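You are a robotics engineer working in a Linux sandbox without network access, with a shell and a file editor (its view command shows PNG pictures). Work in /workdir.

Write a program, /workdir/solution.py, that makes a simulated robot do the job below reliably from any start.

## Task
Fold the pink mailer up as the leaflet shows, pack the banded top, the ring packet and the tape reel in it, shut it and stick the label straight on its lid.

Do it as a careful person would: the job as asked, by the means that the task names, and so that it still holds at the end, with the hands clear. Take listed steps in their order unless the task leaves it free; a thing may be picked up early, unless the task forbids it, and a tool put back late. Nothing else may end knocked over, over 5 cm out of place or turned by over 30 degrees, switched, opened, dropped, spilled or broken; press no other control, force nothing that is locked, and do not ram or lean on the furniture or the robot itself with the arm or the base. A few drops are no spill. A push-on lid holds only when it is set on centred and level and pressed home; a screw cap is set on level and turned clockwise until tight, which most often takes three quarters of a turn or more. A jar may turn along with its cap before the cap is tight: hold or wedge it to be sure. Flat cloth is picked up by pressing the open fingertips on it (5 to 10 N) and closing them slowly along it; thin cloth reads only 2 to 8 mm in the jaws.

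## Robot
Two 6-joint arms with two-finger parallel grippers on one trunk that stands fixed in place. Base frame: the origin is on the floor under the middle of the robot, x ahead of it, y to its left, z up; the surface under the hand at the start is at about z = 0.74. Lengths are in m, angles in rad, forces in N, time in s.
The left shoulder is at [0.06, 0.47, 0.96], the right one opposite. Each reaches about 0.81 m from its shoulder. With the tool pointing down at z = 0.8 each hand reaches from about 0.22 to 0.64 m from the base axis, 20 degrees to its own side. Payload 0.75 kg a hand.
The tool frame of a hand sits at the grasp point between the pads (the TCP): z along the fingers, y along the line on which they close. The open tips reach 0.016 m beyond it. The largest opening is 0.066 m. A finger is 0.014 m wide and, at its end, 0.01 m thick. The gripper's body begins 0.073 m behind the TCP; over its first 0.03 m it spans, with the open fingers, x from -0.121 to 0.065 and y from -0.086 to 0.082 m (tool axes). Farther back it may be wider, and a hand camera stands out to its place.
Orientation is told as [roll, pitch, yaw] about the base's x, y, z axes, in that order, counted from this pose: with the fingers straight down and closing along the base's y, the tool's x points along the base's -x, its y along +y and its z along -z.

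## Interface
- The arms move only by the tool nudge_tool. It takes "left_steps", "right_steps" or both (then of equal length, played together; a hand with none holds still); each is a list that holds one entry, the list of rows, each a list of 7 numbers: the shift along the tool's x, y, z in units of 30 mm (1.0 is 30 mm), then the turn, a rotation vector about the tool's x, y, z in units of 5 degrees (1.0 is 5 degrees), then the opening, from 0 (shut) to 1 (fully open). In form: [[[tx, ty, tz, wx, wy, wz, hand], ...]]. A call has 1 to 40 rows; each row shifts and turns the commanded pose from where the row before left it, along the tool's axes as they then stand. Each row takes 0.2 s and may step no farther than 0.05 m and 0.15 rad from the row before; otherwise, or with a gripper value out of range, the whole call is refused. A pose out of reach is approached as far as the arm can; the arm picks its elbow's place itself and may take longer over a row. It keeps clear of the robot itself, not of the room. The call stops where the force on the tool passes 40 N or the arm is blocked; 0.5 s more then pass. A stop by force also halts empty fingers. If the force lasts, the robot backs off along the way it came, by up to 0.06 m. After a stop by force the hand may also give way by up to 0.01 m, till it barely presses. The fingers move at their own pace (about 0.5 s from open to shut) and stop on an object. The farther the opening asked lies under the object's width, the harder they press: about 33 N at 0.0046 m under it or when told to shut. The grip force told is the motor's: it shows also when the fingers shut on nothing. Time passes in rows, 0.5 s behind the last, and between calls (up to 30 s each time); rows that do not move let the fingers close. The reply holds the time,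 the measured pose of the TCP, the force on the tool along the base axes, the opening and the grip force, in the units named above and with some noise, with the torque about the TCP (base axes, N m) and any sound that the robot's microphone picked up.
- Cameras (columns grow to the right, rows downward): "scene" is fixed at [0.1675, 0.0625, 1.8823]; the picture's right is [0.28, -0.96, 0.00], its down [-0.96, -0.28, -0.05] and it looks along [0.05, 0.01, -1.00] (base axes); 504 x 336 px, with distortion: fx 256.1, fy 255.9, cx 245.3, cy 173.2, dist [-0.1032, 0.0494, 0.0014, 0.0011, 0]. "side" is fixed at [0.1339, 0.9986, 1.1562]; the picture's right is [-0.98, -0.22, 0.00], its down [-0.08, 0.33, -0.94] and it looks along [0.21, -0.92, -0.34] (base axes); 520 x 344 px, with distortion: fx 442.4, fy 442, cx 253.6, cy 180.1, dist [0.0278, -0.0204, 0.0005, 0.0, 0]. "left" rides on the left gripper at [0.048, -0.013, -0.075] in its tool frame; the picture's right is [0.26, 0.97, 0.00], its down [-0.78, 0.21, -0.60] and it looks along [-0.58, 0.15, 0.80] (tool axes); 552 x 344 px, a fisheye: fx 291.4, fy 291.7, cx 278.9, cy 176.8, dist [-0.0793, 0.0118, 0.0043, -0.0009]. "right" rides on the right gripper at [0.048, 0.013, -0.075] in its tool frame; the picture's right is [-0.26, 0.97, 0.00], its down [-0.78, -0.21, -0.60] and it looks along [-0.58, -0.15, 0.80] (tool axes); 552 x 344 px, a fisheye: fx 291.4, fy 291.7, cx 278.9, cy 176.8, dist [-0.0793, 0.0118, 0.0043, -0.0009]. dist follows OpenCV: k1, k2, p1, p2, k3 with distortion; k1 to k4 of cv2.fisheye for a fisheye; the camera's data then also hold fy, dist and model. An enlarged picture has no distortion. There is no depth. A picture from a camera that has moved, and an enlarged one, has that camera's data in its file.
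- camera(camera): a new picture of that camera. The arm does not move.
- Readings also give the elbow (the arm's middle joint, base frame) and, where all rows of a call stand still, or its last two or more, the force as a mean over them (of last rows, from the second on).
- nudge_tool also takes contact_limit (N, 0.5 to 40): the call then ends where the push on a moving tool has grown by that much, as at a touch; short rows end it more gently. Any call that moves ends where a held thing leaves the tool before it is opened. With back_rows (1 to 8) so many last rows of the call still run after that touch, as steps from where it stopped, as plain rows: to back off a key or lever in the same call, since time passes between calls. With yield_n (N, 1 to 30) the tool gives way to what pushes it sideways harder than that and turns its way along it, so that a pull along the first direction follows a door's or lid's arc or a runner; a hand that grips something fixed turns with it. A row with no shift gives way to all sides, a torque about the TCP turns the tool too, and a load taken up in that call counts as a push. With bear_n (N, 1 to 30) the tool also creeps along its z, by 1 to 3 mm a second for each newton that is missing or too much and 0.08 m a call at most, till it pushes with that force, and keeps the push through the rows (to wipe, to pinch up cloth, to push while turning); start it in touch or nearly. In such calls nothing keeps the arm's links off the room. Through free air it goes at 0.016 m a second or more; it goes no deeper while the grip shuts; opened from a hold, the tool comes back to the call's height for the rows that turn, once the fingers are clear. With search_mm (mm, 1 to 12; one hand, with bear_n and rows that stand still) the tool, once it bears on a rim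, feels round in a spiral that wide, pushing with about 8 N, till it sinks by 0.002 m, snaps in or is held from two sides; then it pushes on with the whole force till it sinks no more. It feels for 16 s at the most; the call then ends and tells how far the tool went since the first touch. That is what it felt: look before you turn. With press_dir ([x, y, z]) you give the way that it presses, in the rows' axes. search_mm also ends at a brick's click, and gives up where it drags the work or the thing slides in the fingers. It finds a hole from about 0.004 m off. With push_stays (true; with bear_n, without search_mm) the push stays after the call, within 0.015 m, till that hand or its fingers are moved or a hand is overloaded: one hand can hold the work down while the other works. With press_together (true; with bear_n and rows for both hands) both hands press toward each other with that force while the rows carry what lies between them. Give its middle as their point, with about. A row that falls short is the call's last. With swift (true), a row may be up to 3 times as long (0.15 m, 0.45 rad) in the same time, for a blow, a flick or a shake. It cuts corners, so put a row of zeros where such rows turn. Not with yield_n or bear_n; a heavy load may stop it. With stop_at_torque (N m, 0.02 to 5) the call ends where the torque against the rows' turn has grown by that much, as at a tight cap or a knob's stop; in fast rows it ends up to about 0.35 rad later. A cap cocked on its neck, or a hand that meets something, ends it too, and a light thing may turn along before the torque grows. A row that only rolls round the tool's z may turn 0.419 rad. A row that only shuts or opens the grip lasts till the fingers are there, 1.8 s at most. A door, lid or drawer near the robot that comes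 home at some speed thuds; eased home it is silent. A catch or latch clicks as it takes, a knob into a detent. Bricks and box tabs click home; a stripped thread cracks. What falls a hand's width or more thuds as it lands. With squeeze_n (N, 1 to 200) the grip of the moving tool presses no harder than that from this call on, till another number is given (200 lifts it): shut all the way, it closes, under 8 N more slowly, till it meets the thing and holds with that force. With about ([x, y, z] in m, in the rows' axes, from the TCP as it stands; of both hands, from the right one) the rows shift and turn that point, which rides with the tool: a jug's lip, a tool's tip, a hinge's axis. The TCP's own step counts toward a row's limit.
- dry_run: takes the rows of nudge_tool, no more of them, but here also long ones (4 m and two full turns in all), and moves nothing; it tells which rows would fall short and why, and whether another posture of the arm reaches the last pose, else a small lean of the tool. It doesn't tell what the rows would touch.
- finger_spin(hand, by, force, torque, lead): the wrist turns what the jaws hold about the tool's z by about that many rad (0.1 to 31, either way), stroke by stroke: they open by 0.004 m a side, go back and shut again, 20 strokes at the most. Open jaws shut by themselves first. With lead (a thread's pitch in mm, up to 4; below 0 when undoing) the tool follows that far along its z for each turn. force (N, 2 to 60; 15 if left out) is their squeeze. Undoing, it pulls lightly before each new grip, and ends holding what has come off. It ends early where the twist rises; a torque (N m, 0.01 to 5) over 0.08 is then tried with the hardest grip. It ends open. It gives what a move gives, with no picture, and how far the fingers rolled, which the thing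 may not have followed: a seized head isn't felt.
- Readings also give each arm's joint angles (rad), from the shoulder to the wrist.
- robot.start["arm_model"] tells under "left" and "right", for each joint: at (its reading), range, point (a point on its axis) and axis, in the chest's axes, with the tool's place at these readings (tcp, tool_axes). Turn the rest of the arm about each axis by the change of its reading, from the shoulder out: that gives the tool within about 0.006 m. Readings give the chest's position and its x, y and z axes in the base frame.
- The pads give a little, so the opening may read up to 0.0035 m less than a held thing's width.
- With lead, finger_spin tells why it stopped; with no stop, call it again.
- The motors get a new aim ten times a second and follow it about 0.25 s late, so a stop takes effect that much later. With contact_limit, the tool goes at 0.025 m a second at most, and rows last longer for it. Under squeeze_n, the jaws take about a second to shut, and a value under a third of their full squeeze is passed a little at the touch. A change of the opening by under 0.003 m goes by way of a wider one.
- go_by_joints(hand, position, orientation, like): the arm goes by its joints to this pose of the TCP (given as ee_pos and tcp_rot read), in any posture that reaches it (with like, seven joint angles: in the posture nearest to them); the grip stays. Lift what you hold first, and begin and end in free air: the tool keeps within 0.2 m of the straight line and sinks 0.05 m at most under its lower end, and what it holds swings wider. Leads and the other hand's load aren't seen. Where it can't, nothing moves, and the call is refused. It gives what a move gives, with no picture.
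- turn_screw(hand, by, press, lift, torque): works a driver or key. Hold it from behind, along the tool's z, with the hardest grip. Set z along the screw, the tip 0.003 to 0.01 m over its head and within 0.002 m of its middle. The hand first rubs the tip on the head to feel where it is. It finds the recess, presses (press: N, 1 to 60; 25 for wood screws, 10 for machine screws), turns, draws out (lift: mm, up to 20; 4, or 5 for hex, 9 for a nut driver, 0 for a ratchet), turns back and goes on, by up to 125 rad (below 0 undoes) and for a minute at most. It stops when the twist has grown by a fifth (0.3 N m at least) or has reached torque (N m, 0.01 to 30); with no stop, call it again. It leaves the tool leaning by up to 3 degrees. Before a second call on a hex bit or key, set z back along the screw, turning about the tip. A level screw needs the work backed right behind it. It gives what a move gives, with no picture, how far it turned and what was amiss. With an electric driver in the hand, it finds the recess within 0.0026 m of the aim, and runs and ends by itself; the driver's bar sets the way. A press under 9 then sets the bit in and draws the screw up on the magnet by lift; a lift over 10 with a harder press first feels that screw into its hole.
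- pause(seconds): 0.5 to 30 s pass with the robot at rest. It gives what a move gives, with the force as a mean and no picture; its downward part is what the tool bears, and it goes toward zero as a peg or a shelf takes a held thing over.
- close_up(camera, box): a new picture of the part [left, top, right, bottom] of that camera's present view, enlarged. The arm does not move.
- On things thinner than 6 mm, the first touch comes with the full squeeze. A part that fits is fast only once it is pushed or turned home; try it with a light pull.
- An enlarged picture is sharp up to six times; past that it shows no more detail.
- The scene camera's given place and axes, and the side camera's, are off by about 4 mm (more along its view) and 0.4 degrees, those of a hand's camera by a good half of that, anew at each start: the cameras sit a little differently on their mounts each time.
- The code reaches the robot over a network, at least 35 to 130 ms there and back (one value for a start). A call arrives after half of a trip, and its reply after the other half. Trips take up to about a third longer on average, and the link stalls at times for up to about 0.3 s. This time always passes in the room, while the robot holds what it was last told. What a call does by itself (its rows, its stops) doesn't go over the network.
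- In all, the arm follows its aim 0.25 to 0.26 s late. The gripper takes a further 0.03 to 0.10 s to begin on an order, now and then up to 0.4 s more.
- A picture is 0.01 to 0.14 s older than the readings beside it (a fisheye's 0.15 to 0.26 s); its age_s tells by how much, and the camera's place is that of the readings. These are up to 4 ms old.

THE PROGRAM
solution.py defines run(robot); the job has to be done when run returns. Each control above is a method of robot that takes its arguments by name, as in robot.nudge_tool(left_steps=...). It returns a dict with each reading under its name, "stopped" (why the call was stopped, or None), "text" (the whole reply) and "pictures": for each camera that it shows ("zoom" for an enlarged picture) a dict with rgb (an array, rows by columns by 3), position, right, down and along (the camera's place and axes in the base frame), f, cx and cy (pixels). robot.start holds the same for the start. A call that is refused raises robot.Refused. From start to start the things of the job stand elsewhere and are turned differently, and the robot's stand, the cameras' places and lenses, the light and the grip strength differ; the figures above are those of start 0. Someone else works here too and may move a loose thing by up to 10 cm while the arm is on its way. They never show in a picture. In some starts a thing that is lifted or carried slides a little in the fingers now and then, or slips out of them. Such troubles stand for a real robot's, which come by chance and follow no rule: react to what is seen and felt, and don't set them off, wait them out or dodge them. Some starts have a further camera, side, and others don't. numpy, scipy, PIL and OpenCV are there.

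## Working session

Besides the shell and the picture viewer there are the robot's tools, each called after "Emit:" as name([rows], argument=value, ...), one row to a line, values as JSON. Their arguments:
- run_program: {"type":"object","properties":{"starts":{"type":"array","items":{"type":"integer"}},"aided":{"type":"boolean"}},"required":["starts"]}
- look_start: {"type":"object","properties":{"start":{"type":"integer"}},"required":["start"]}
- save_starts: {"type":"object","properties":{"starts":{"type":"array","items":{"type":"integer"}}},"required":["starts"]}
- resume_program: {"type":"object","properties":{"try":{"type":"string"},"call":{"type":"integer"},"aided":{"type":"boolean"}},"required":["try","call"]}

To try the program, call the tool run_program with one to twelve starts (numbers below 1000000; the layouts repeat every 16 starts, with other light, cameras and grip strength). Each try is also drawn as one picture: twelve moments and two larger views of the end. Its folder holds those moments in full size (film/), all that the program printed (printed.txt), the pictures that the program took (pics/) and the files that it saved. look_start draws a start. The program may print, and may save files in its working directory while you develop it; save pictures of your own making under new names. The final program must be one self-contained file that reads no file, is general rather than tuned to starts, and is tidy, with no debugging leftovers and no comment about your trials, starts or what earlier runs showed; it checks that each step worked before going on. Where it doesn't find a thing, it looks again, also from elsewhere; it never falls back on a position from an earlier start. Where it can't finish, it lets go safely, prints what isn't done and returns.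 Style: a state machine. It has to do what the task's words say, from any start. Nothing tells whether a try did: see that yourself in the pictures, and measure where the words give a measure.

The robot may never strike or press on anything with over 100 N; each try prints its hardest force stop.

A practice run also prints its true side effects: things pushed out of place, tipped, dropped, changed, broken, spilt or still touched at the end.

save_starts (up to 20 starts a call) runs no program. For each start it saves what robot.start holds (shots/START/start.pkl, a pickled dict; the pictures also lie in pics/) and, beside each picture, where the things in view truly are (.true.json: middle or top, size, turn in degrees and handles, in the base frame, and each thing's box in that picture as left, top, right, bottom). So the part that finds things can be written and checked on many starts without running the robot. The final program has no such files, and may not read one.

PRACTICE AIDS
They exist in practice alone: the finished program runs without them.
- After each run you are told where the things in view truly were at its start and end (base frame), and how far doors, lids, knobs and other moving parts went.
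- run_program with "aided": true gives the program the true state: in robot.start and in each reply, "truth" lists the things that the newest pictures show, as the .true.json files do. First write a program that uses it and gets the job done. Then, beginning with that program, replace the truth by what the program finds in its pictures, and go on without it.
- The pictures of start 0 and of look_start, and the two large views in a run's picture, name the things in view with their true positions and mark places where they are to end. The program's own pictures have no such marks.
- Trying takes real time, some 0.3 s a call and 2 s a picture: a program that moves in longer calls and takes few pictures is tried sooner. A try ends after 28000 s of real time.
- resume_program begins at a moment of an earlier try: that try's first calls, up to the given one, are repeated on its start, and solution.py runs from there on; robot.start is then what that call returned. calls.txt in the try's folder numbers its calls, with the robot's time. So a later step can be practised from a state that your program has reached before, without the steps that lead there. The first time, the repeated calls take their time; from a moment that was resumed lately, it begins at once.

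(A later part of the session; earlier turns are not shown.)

View /workdir/v/a.png

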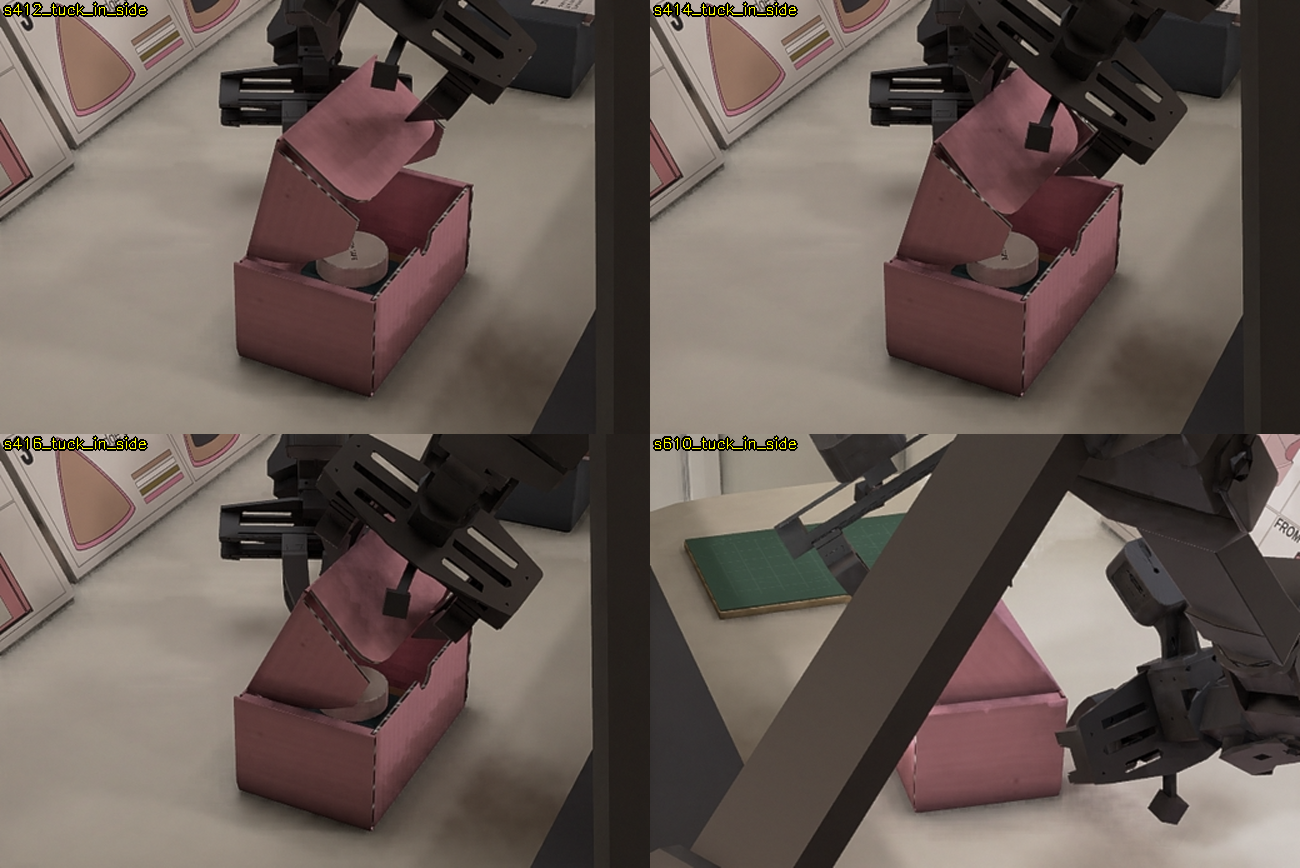

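```bash
cd /workdir && wc -l src/*.py && cat src/d_job.py
```

```text
   486 src/a_base.py
   153 src/a_goods.py
   355 src/b_move.py
   770 src/c_work.py
   277 src/d_job.py
  2041 total


# ---------------------------------------------------------------- the state machine

TRIES = 4
FOLDING_X, ERECTING_X, STATION_X, STATION_Y = 0.415, 0.385, 0.355, 0.03
# While one hand works on a side wall, the other holds the flat flap or the finished wall opposite.
OPPOSITE = {"left": "flap", "right": "side"}
# After trouble a state is entered again, except for these, which start over from an earlier one.
START_OVER = {("lift_walls",): ("square_up",), ("press_home",): ("shut",), ("smooth_label",): ("stick_label",),
              **{("roll_side", h): ("erect_walls", h, OPPOSITE[h], 84, ("roll_side", h)) for h in HANDS}}
WALLS = {"back": (55, 100), "front": (55, 100)}
OPEN_LID = {"lid": (-6, 75), "tuck": (0, 115)}
ANY_LID = {**OPEN_LID, "lid": (-6, 102)}


class Job(Work):
    """Each state does one step, checks it, and gives the state that follows, with that state's arguments."""

    def __init__(self, robot):
        super().__init__(robot)
        self.undone = ["fold the mailer up", *("pack the " + name for name in GOODS), "shut the lid", "stick the label on"]
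        self.least_x = self.feeder = self.line = None

    def run(self):
        state, troubles = ("survey",), Counter()
        while state:
            try:
                state = self.enter(*state)
            except (Trouble, ValueError) as trouble:
                self.let_go()
                troubles[state] += 1
                if troubles[state] == TRIES:
                    print("Stopped: %s. Not done: %s." % (trouble, "; ".join(self.undone)))
                    return
                state = START_OVER.get(state, state)

    def enter(self, name, *arguments):
        return getattr(self, name)(*arguments)

    def done(self, goal):
        with suppress(ValueError):
            self.undone.remove(goal)

    # -- getting ready

    def survey(self):
        """Find the blank, and use it as the target by which arms and cameras are calibrated."""
        self.hands_off()
        self.limber()
        self.place, above = self.search_blank()
        views = [found for hand in HANDS for found in self.blank_views(hand)]
        again = self.search_blank()[0]
        require(np.abs((again.x - self.place.x) / [0.003, 0.003, 0.02]).max() < 1, "the blank has moved")
        self.place = calibrate_arms(self.body, self.place, views)
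        calibrate_scene(self.body, self.place, above)
        return ("make_room",)

    def make_room(self):
        """Choose the line on which the blank fits between the feeder and the board, and clear goods off it."""
        label = self.search_label()
        self.feeder = label.at(corners((-60, -20), (60, 100), 0))[:, 1].max()
        self.least_x = max(0.30, label.x[0] - 0.01)
        self.park("right")
        for _ in range(len(GOODS) + 1):
            view, low, high = next(self.table_views())
            plan = Plan(view, low, high, TABLE + BOARD, 0.003)
            self.line = np.clip(board_edge(plan) - 0.275, self.feeder + 0.25, max(0, self.feeder + 0.28))
            spots = {name: find_good(view, name, low, high, TABLE + 0.014) for name in GOODS}
            spots = {name: spot for name, spot in spots.items() if spot is not None}
            near = [name for name, spot in spots.items() if footprint(name, spot)[:, 1].min() < self.line + 0.268]
            if not near:
                return ("square_up",)
            self.move_aside(near[0], spots, plan, self.line + 0.29)
        raise Trouble("the goods could not be moved out of the mailer's way")

    def square_up(self):
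        """Lay the blank square to the robot, with its lid beyond the feeder."""
        self.hands_off()
        goal = Place(self.least_x, self.line, 0)
        for _ in range(6):
            self.look()
            if self.folds.get("back", 0) > 15:
                return ("fold_back",)
            if np.abs((goal.x - self.place.x) / [0.008, 0.012, 0.05]).max() < 1:
                return ("lift_walls",)
            self.shove(goal)
        raise Trouble("the mailer could not be squared up")

    # -- folding

    def lift_walls(self):
        """Get both long walls off the table."""
        self.hold("right", "floor")
        if self.folds.get("back", 0) <= 15:
            self.pinch_flap("left")
            self.unpin()
            self.loose = {"back": (0, 100)}
            self.tip_blank()
            self.break_creases()
            self.park("right")
            self.unpin()
            self.pin("left", "flap")
            self.look()
        require(self.folds["back"] > 15, "the back wall did not rise")
        return ("fold_back",)

    def fold_back(self):
        """Fold the back wall far over, so that it springs back no farther than upright."""
        self.hold("left", "flap")
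        for least in (81, 78, 70):
            self.drag(Place(max(0.37, self.least_x), self.line, 0))
            self.overfold_back(150)
            self.hold("left", "flap")
            if self.folds["back"] > least:
                return ("fold_front",)
        raise Trouble("the back wall does not stand")

    def fold_front(self):
        self.hold("left", "flap")
        self.drag(Place(FOLDING_X, self.line, 0))
        self.overfold_front(150)
        self.loose["front"] = (0, 100)
        self.hold("left", "flap")
        require(self.folds["front"] > 60, "the front wall does not stand")
        self.loose = dict(WALLS)
        return "fold_ears", "right"

    def fold_ears(self, hand):
        self.hold(other(hand), "flap")
        self.drag(Place(FOLDING_X, self.line, 0))
        for wall in WALLS:
            self.push_ear(hand, wall)
        self.spread_ears(hand)
        return ("fold_ears", "left") if hand == "right" else ("erect_walls", "left", "flap", 84, ("raise_side", "left"))

    def erect_walls(self, hand, spot, upright, then):
        """Bring both long walls to an angle, or as near to it as they will stay."""
        self.hold(other(hand), spot)
        if spot == "flap":
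            self.drag(Place(ERECTING_X, self.line, 0))
        self.loose.pop("front", None)
        for slack in (0, 2, 10):
            self.look_aside(hand, WALLS)
            leaning = [wall for wall in WALLS if self.folds[wall] < upright - slack]
            if not leaning:
                return then
            for wall in leaning:
                self.erect(hand, wall)
        raise Trouble("the long walls do not stay upright")

    def raise_side(self, hand):
        outer = hand + " outer"
        self.hold(other(hand), OPPOSITE[hand])
        self.loose[outer] = (0, 70)
        if self.folds.get(outer, 0) < 30:
            self.pinch_flap(hand)
            self.stand_flap(hand)
            self.hold(other(hand), OPPOSITE[hand])
        require(self.folds[outer] > 30, "the %s side wall did not rise" % hand)
        return "erect_walls", hand, OPPOSITE[hand], 83, ("roll_side", hand)

    def roll_side(self, hand):
        """Roll a side wall over the ears till its tab clicks."""
        clicks, outer = self.body.clicks, hand + " outer"
        self.loose[outer] = (15, 92)
        self.roll_flap(hand)
        require(self.body.clicks > clicks, "the tab of the %s side wall did not click" % hand)
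        del self.loose[outer]
        self.folds.update({outer: 90, hand + " top": 82, hand + " inner": 98})
        if hand == "left":
            return "shift", max(STATION_Y, self.feeder + 0.315), ("raise_side", "right")
        return "shift", STATION_Y, ("erect_walls", "right", "side", 79, ("shift", STATION_Y, ("pack", 0)))

    def shift(self, y, then):
        """Bring the mailer to where the hands have room beside it."""
        goal = Place(STATION_X, y, 0)
        for _ in range(3):
            self.hands_off()
            self.look()
            if np.abs((goal.x - self.place.x) / [0.015, 0.018, 0.1]).max() < 1:
                return then
            self.carry("left", goal)
        raise Trouble("the mailer did not slide along")

    # -- packing

    def pack(self, index):
        self.done("fold the mailer up")
        name = list(GOODS)[index]
        self.hands_off()
        self.look()
        spot = self.search_good(name)
        if (np.abs(self.place.local(vec(*spot[:2], TABLE))[:2]) > (70, 45)).any():
            self.lay_in(name, spot)
        self.done("pack the " + name)
        return ("pack", index + 1) if index + 1 < len(GOODS) else ("fold_tuck",)

    # -- shutting

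    def fold_tuck(self):
        self.hold("left", "side")
        self.look_aside("right", {**WALLS, **OPEN_LID})
        self.roll_tuck("right")
        self.look_aside("right", {**WALLS, **OPEN_LID})
        require(self.folds["tuck"] > 35, "the tuck flap is not folded")
        return self.next_wing()

    def next_wing(self):
        for hand in ("right", "left"):
            if self.folds.get(hand + " wing", 0) < 70:
                return "fold_wing", hand
        return ("shut",)

    def fold_wing(self, hand):
        """Fold a wing of the lid in, and check it from the other side, where it shows against the table."""
        wing = hand + " wing"
        self.hold(other(hand), "side")
        self.look_aside(hand, {**WALLS, **OPEN_LID})
        self.pinch_wing(hand)
        self.hands_off()
        self.look()
        self.folds[wing] = 0
        self.look_aside(other(hand), {wing: (0, 100), **WALLS, **OPEN_LID})
        require(self.folds[wing] >= 70, "the %s wing of the lid is not folded" % hand)
        return self.next_wing()

    def shut(self, upright=76):
        self.hands_off()
        self.look()
        self.look_aside("left", {**WALLS, **ANY_LID})
        if self.lid_gap() < 20:
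            return ("press_home",)
        if self.folds["front"] < upright:
            return "erect_walls", "left", "side", 79, ("shut", 0)
        self.park("left")
        self.tuck_in("left")
        return ("press_home",)

    def lid_gap(self):
        return 180 - self.folds["back"] - self.folds["lid"]

    def press_home(self):
        self.hands_off()
        self.look(ANY_LID, 0.4)
        self.look_aside("left", {**WALLS, **ANY_LID})
        require(self.lid_gap() < 20, "the lid has sprung open")
        self.press_lid("left")
        self.look_aside("left", {**WALLS, **ANY_LID})
        require(self.lid_gap() < 8, "the lid does not stay shut")
        self.done("shut the lid")
        return ("stick_label",)

    # -- the label

    def stick_label(self):
        self.hands_off()
        self.look()
        self.peel(self.search_label())
        self.lay_label()
        return ("smooth_label",)

    def smooth_label(self):
        self.hands_off()
        self.look(least=0.3)
        goal = self.label_goal()
        self.dab(goal + [*self.see_label(goal, vec(0, 0))[:2], 0])
        self.hands_off()
        self.look(least=0.3)
        self.done("stick the label on")
        if abs(self.see_label(self.label_goal(), vec(0, 0))[2]) > np.radians(6):
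            print("Not done: the label is on the lid, but not straight.")
        return None


def run(robot):
    Job(robot).run()
```

```bash
cd /workdir && cat src/b_move.py
```

```text
# ---------------------------------------------------------------- moving and looking

# Postures, as joint angles to stay near.
PLAIN = vec(1, 0.5, 1.5, 0, 1, 0)
CAMERA_AHEAD = vec(1, 0.5, 1.5, 0, 1, -2.5)
SIDE_ON = vec(0.5, 0.8, 1.6, -1.6, -0.9, 1.5)


def tool(azimuth, tilt, spin=0):
    """Tool axes in the mailer's frame, for a right hand. The hand leans by `tilt` degrees toward `azimuth`
    (0 is right, -90 the front); with no spin the fingers close level and the camera is underneath."""
    return rot_z(np.radians(azimuth)) @ rot_y(np.radians(tilt)) @ np.diag([1.0, -1, -1]) @ rot_z(np.radians(spin))


def pad_tool(facing, out, side=0, camera=-90):
    """Tool axes with the fingers closing along the azimuth `facing`. The hand leans that way by `out` degrees, and by
    `side` degrees toward its camera, which stands `camera` degrees round from there."""
    return rot_z(np.radians(facing)) @ rot_y(np.radians(out)) @ tool(camera, side)


def pad_corner(R, grip, outward):
    """From the middle of the hand: the lower corner of the outer finger's pad, with the height of the lowest point."""
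    y = R[:, 1] * np.sign(R[:, 1] @ outward)
    corner = 33 * grip * y - 7 * R[:, 0] * np.sign(R[2, 0].round(6))
    return corner + EZ * min(0, 10 * y[2])


def finger_shape(fingers):
    """Points on the edges of the fingers named by 1 and -1 (mm, in the tool's axes, from the inner edge of the end)."""
    z = np.arange(0, 90, 2.0)
    wide, thick = np.minimum(28, 7 + z * 0.32), np.clip(0.45 * z, 10, 26)
    return np.concatenate([np.c_[sx * x, sy * y, -z] for sx in (1, -1) for sy in fingers
                           for x, y in ((wide, 0 * z), (7 + 0 * z, thick), ((wide + 7) / 2, thick / 2))])


def against(R, folds, panels, uv, finger=0, grip=0.0, face=-1):
    """Where the hand is when a finger (0 for both, shut) touches, over `uv`, the outer face of some panels that lie
    in one plane. With face=1 it is the inner face."""
    axes, shift = panel_frames(folds)[panels[0]]
    points = finger_shape([finger] if finger else [1, -1]) @ R.T @ axes + vec(*uv, 0)
    outlines = [np.array(PANELS[name][3], np.float32) for name in panels]
    over = [any(cv2.pointPolygonTest(o, (u, v), False) >= 0 for o in outlines) for u, v, _ in points]
    height = CARD * (face > 0) - face * (face * points[over, 2]).min()
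    return axes @ vec(*uv, height) + shift - R[:, 1] * 33 * grip * finger


class Way:
    """A waypoint of the fingertips in the base frame. What is left out stays as it was."""

    def __init__(self, p=None, R=None, grip=None, force=None, speed=0.08, rows=1):
        self.p, self.R, self.grip, self.force, self.speed, self.rows = p, R, grip, force, speed, rows


class Body:
    """Both arms and the cameras."""

    def __init__(self, robot):
        self.robot = robot
        self.arms = {h: Arm(h, robot.start) for h in HANDS}
        self.scene = View(robot.start["pictures"]["scene"])
        self.scene.camera, self.scene_error = "scene", np.zeros(6)
        self.clicks, self.time = 0, robot.start["time_s"]

    def call(self, name, **arguments):
        try:
            reply = getattr(self.robot, name)(**arguments)
        except self.robot.Refused as refusal:
            raise Refusal(str(refusal))
        self.clicks += len(re.findall(r"heard:.*click", reply["text"]))
        if "left_joint angles" in reply:
            self.time = reply["time_s"]
            for arm in self.arms.values():
                arm.read(reply)
        return reply

    def halted(self):
        for arm in self.arms.values():
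            arm.halted()

    def by_joints(self, hand, p, R, like):
        """Go through free air by the joints. This also ties the commanded pose to a known one."""
        arm = self.arms[hand]
        q = arm.reach(p, R, like)
        command = q - arm.offset - arm.trail(q, 0)
        tcp, axes = arm.chain(command, arm.TO_TCP)[:2]
        reply = self.call("go_by_joints", hand=hand, position=tcp.tolist(), like=np.insert(command, 2, 0).tolist(),
                          orientation=Rotation.from_matrix(axes @ DOWN).as_euler("xyz").tolist())
        if reply["stopped"]:
            self.halted()
            raise Trouble(reply["stopped"])
        arm.command, arm.aim, arm.force, arm.bias, arm.travel = command, arm.q, np.zeros(3), np.zeros(6), np.zeros(6)
        arm.lean = np.clip((q - arm.q) / (arm.trail(q, 0) - arm.trail(q, 1)), -1, 1)

    def jump(self, hand, p, R, like=PLAIN):
        """Go through free air; where there is no direct way, by way of a pose above the goal."""
        self.arms[hand].reach(p, R, like)
        try:
            self.by_joints(hand, p, R, like)
        except Refusal:
            with suppress(Refusal):
                self.by_joints(hand, vec(0.33, -0.36 * SIGN[hand], 1.05), DOWN, PLAIN)
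            with suppress(Refusal):
                self.by_joints(hand, vec(p[0], p[1], max(p[2], 1.0)), R, like)
            self.by_joints(hand, p, R, like)

    def leg(self, arm, state, way):
        """A function giving (p, R, grip, force) part of the way to a waypoint, and how many rows it needs."""
        q, grip0, force0 = state
        p0, R0 = arm.pose(q)
        p1, R1 = p0 if way.p is None else way.p, R0 if way.R is None else way.R
        grip1, force1 = grip0 if way.grip is None else way.grip, force0 if way.force is None else way.force
        twist = turn_of(R0.T @ R1)
        rows = max(way.rows, np.linalg.norm(p1 - p0) / (0.2 * way.speed), np.linalg.norm(twist) / 0.09,
                   np.linalg.norm(force1 - force0) / 4)
        notches = max(1, int(abs(grip1 - grip0) / 0.065))
        return (lambda t: (p0 + (p1 - p0) * t, R0 @ turn(twist * t),
                           grip1 + (grip0 - grip1) * np.floor((1 - t) * notches + 0.49) / notches,
                           force0 + (force1 - force0) * t)), int(np.ceil(rows - 1e-6))

    def plan(self, ways):
        """Joint angles, grips and forces, row by row, for lists of waypoints that the hands pass together."""
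        state = {h: (self.arms[h].aim, self.arms[h].grip, self.arms[h].force) for h in ways}
        steps = {h: [] for h in ways}
        for i in range(max(map(len, ways.values()))):
            legs = {h: self.leg(self.arms[h], state[h], w[i] if i < len(w) else Way()) for h, w in ways.items()}
            n = max(rows for _, rows in legs.values())
            for rows in (n, 2 * n, 4 * n):
                paths = {h: self.joint_path(self.arms[h], state[h][0], part, rows) for h, (part, _) in legs.items()}
                if all(paths.values()):
                    break
            else:
                raise Trouble("a hand cannot follow its path")
            for h, path in paths.items():
                steps[h] += path
                state[h] = path[-1]
        return steps

    @staticmethod
    def joint_path(arm, q, part, rows):
        path = []
        for t in np.arange(1, rows + 1) / rows:
            p, R, grip, force = part(t)
            before, q = q, arm.solve(p, R, q)
            if q is None or np.abs(q - before).max() > 0.2:
                return None
            path.append((q, grip, force))
        return path

    def has_room(self, hand, *ways):
        """Whether a hand can pass these waypoints without meeting the robot itself."""
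        arm = copy(self.arms[hand])
        rows = [arm.row_to(arm.reach(way.p, way.R, arm.aim), arm.grip, arm.force) for way in ways]
        return "fall short" not in self.call("dry_run", **{hand + "_steps": [rows]})["text"]

    def play(self, steps, **options):
        """Run rows of joint angles, grips and forces; tells why they were stopped, if they were."""
        rows = {h + "_steps": [[self.arms[h].row_to(*step) for step in path]] for h, path in steps.items()}
        due = self.time + 0.2 * max(map(len, steps.values()))
        try:
            reply = self.call("nudge_tool", **rows, **options)
        except Refusal as refusal:
            return str(refusal)
        return reply["stopped"] or "out of reach" in reply["text"] and self.time < due + 0.3 and "an arm cannot go on"

    def move(self, ways, free=False, holding=False, **options):
        """Pass the waypoints. `free` says that the hands end touching nothing, `holding` that they carry a thing."""
        steps, grips = self.plan(ways), {h: self.arms[h].grip for h in ways}
        for h in steps:
            self.arms[h].travel = np.zeros(6)
            if free:
                self.arms[h].bias = np.zeros(6)
        first, stops, length = 0, 0, max(map(len, steps.values()))
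        while first < length:
            stopped = self.play({h: path[first:first + 40] for h, path in steps.items()}, **options)
            if not stopped:
                first += 40
                continue
            still = {arm: (arm.aim, arm.force, arm.lean, arm.bias) for h, arm in self.arms.items() if h not in ways}
            self.halted()
            row, stops = re.search(r"in row (\d+)", stopped), stops + 1
            require(row and not holding, stopped)
            first += max(0, int(row.group(1)) - 1)
            # Card that only leant on a finger counts as a held thing too, and fingers that shut on a thin thing give a jolt.
            # In both cases go on, and let the other hand press again.
            pinching = any(steps[h][first][1] < 0.13 < grips[h] for h in ways)
            require("held thing left" in stopped and stops < 10 or "force" in stopped and pinching and stops < 3, stopped)
            for arm, state in still.items():
                arm.aim, arm.force, arm.lean, arm.bias = state
                steps[arm.hand] = [(arm.aim, arm.grip, arm.force)] * length
            for h, path in steps.items():
                q, grip, force = path[first]
                path[first:first] = [(part, grip, force) for part in np.linspace(self.arms[h].aim, q, 4)[1:3]]
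            length += 2
        for h in ways if free else ():
            self.arms[h].learn()

    def error(self, hand):
        """How far the fingertips are from where they were sent."""
        arm = self.arms[hand]
        return arm.pose()[0] - arm.pose(arm.aim)[0]

    def settle(self, *hands, within=1.5 * MM):
        """Work off what friction has left of the last move. Only for hands that touch nothing."""
        for _ in range(3):
            off = [h for h in hands if np.linalg.norm(self.error(h)) > within]
            if not off:
                return
            rows = {}
            for h in off:
                arm = self.arms[h]
                goal, miss = arm.aim, arm.q - arm.aim
                sliding = (miss * arm.lean < 0) & (np.abs(arm.lean) > 0.9)
                arm.bias += 0.5 * miss * sliding
                arm.aim = goal + miss * (np.abs(miss) > 0.0008)
                rows[h + "_steps"] = [[arm.row_to(goal, arm.grip, arm.force)]]
            self.call("nudge_tool", **rows)

    def picture(self, camera, box=None):
        if box is None:
            view = View(self.call("camera", camera=camera)["pictures"][camera])
        else:
            view = View(self.call("close_up", camera=camera, box=[int(round(x)) for x in box])["pictures"]["zoom"])
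        view.camera = camera
        view.reading = self.arms[camera].reading if camera in self.arms else None
        self.correct(view)
        view.hide([hull for hand, arm in self.arms.items() if hand != camera for hull in arm.hulls()])
        return view

    def correct(self, view):
        """Put the camera of a view where it truly was."""
        R, t = view.told
        if view.camera in self.arms:
            arm = self.arms[view.camera]
            view.R, view.t = hand_camera(arm, view, arm.offset, arm.mount)
        elif view.camera == "scene":
            view.R, view.t = turn(self.scene_error[:3]) @ R, t + self.scene_error[3:]

    def from_above(self, points, margin=0.02):
        """An enlarged scene picture that holds these points."""
        q = self.scene.project(points)
        pad = margin * self.scene.data["f"] / np.linalg.norm(np.mean(points, 0) - self.scene.t)
        h, w = self.scene.light.shape
        low, high = np.maximum(q.min(0) - pad, 0), np.minimum(q.max(0) + pad, [w, h])
        return self.picture("scene", [*low, *high])


def hand_camera(arm, view, offset, mount):
    p0, R0 = arm.pose(view.reading)
    p1, R1 = arm.pose(view.reading + offset)
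    return R1 @ turn(mount[:3]) @ R0.T @ view.told[0], p1 + R1 @ (R0.T @ (view.told[1] - p0) + mount[3:])


def find_blank(view):
    """The place of the flat blank, by laying its shape over the pink of a picture in all turns."""
    cell = 0.004
    xs, ys = np.arange(-0.1, 0.85, cell), np.arange(-0.6, 0.6, cell)
    q = view.project(np.stack(np.meshgrid(xs, ys, [TABLE + CARD * MM], indexing="ij"), -1)[:, :, 0])
    score = (view.sample(view.evidence, q) * view.inside(q)).astype(np.float32)
    half = np.array([p for line in BLANK_HALF for p in line])
    shape = np.r_[half, half[::-1] * [-1, 1]]
    best = (-np.inf,)
    for yaw in np.radians(np.arange(-70, 71, 2)):
        pattern = np.zeros((161, 161), np.float32)
        corners = np.c_[shape, np.zeros(len(shape))] @ rot_z(yaw - np.pi / 2).T * MM / cell + 80
        cv2.fillPoly(pattern, [np.round(corners[:, 1::-1]).astype(np.int32)], 1)
        fit = cv2.filter2D(score, -1, pattern, borderType=cv2.BORDER_CONSTANT) / pattern.sum()
        i, j = np.unravel_index(fit.argmax(), fit.shape)
        best = max(best, (fit[i, j], xs[i], ys[j], yaw))
    return fit_blank(view, Place(*best[1:])) if best[0] > 0.5 else None


def fit_blank(view, place, reaches=(10, 5, 3)):
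    P, N = blank_outline()
    for reach in reaches:
        seen, edge, normal = view.match_outline(place.at(P), N @ place.R.T, reach)
        if seen.sum() < 60:
            return None
        fit = least_squares(lambda x: ((view.project(Place(*x).at(P[seen])) - edge) * normal).sum(1), place.x,
                            loss="cauchy", f_scale=reach / 8, x_scale=0.01)
        place = Place(*fit.x)
    return place


def locate_camera(view, place):
    """Move a view's camera to where the flat blank says it is; gives the weight matrix of that pose, or None."""
    P, N = blank_outline()
    P, N = place.at(P), N @ place.R.T
    for reach in (36, 24, 14, 8, 5, 4):
        seen, edge, normal = view.match_outline(P, N, reach)
        if seen.sum() < 40:
            return None

        def misfit(x):
            q = view.project(P[seen], turn(x[:3]) @ view.R, view.t + x[3:])
            return np.r_[((q - edge) * normal).sum(1), x[:3] * 3, x[3:] * 30]

        fit = least_squares(misfit, np.zeros(6), loss="soft_l1" if reach > 10 else "cauchy", f_scale=reach / 10,
                            x_scale=0.01)
        view.R, view.t = turn(fit.x[:3]) @ view.R, view.t + fit.x[3:]
    if (np.abs(fit.fun[:-6]) < 0.5).sum() < max(90, 0.75 * seen.sum()):
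        return None
    spread = np.linalg.inv(fit.jac.T @ fit.jac) * 0.36 + np.diag([0.001 ** 2] * 3 + [0.0003 ** 2] * 3)
    return np.linalg.cholesky(np.linalg.inv(spread)).T


def calibrate_arms(body, place, views):
    """Fit the joints' offsets, the cameras' mounts and the blank's place to located hand pictures."""
    def misfit(x):
        true, out = Place(*(place.x + x[24:])), []
        spin = true.R @ place.R.T
        for view, weight in views:
            own = x[:12] if view.camera == "left" else x[12:24]
            R, t = hand_camera(body.arms[view.camera], view, own[:6], own[6:])
            out += list(weight @ np.r_[turn_of(spin @ view.R @ R.T), true.at(place.local(view.t)) - t])
        return np.r_[out, x / np.r_[np.tile([0.015, 0.006, 0.008, 0.04, 0.04, 0.04] + [0.003] * 6, 2), [0.01] * 3]]

    while True:
        require(all(sum(view.camera == hand for view, _ in views) > 2 for hand in HANDS), "the hands' cameras did not see the blank")
        fit = least_squares(misfit, np.zeros(27), loss="soft_l1", x_scale=0.01)
        errors = np.sqrt(np.mean(fit.fun[:-27].reshape(-1, 6) ** 2, 1))
        if errors.max() < 2.5:
            break
        views.pop(errors.argmax())
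    for arm, own in zip(body.arms.values(), (fit.x[:12], fit.x[12:24])):
        arm.aim = arm.aim + own[:6] - arm.offset
        arm.offset, arm.mount = own[:6], own[6:]
    return Place(*(place.x + fit.x[24:]))


def calibrate_scene(body, place, view):
    """Fit the scene camera's pose to a picture of the blank at a known place."""
    P, N = blank_outline()
    P, N = place.at(P), N @ place.R.T
    for reach in (14, 6, 3):
        seen, edge, normal = view.match_outline(P, N, reach)

        def misfit(x):
            q = view.project(P[seen], turn(x[:3]) @ view.told[0], view.told[1] + x[3:])
            return np.r_[((q - edge) * normal).sum(1), x / 0.005]

        body.scene_error = least_squares(misfit, body.scene_error, loss="soft_l1", f_scale=0.5, x_scale=0.01).x
        body.correct(view)
    body.correct(body.scene)


def body_clearance(p, R, points):
    """How far (mm) some points are from the gripper's rail, camera and bracket."""
    local = (points - p) @ R / MM
    return min(np.linalg.norm(np.maximum(0, np.maximum(low - local, local - high)), axis=1).min()
               for low, high in Arm.PARTS[:3])


BASE_EDGE = np.array([(x, y, 0.833) for x in (0.10, 0.12, 0.14, 0.16, 0.18) for y in np.arange(-0.7, 0.7, 0.02)])
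```

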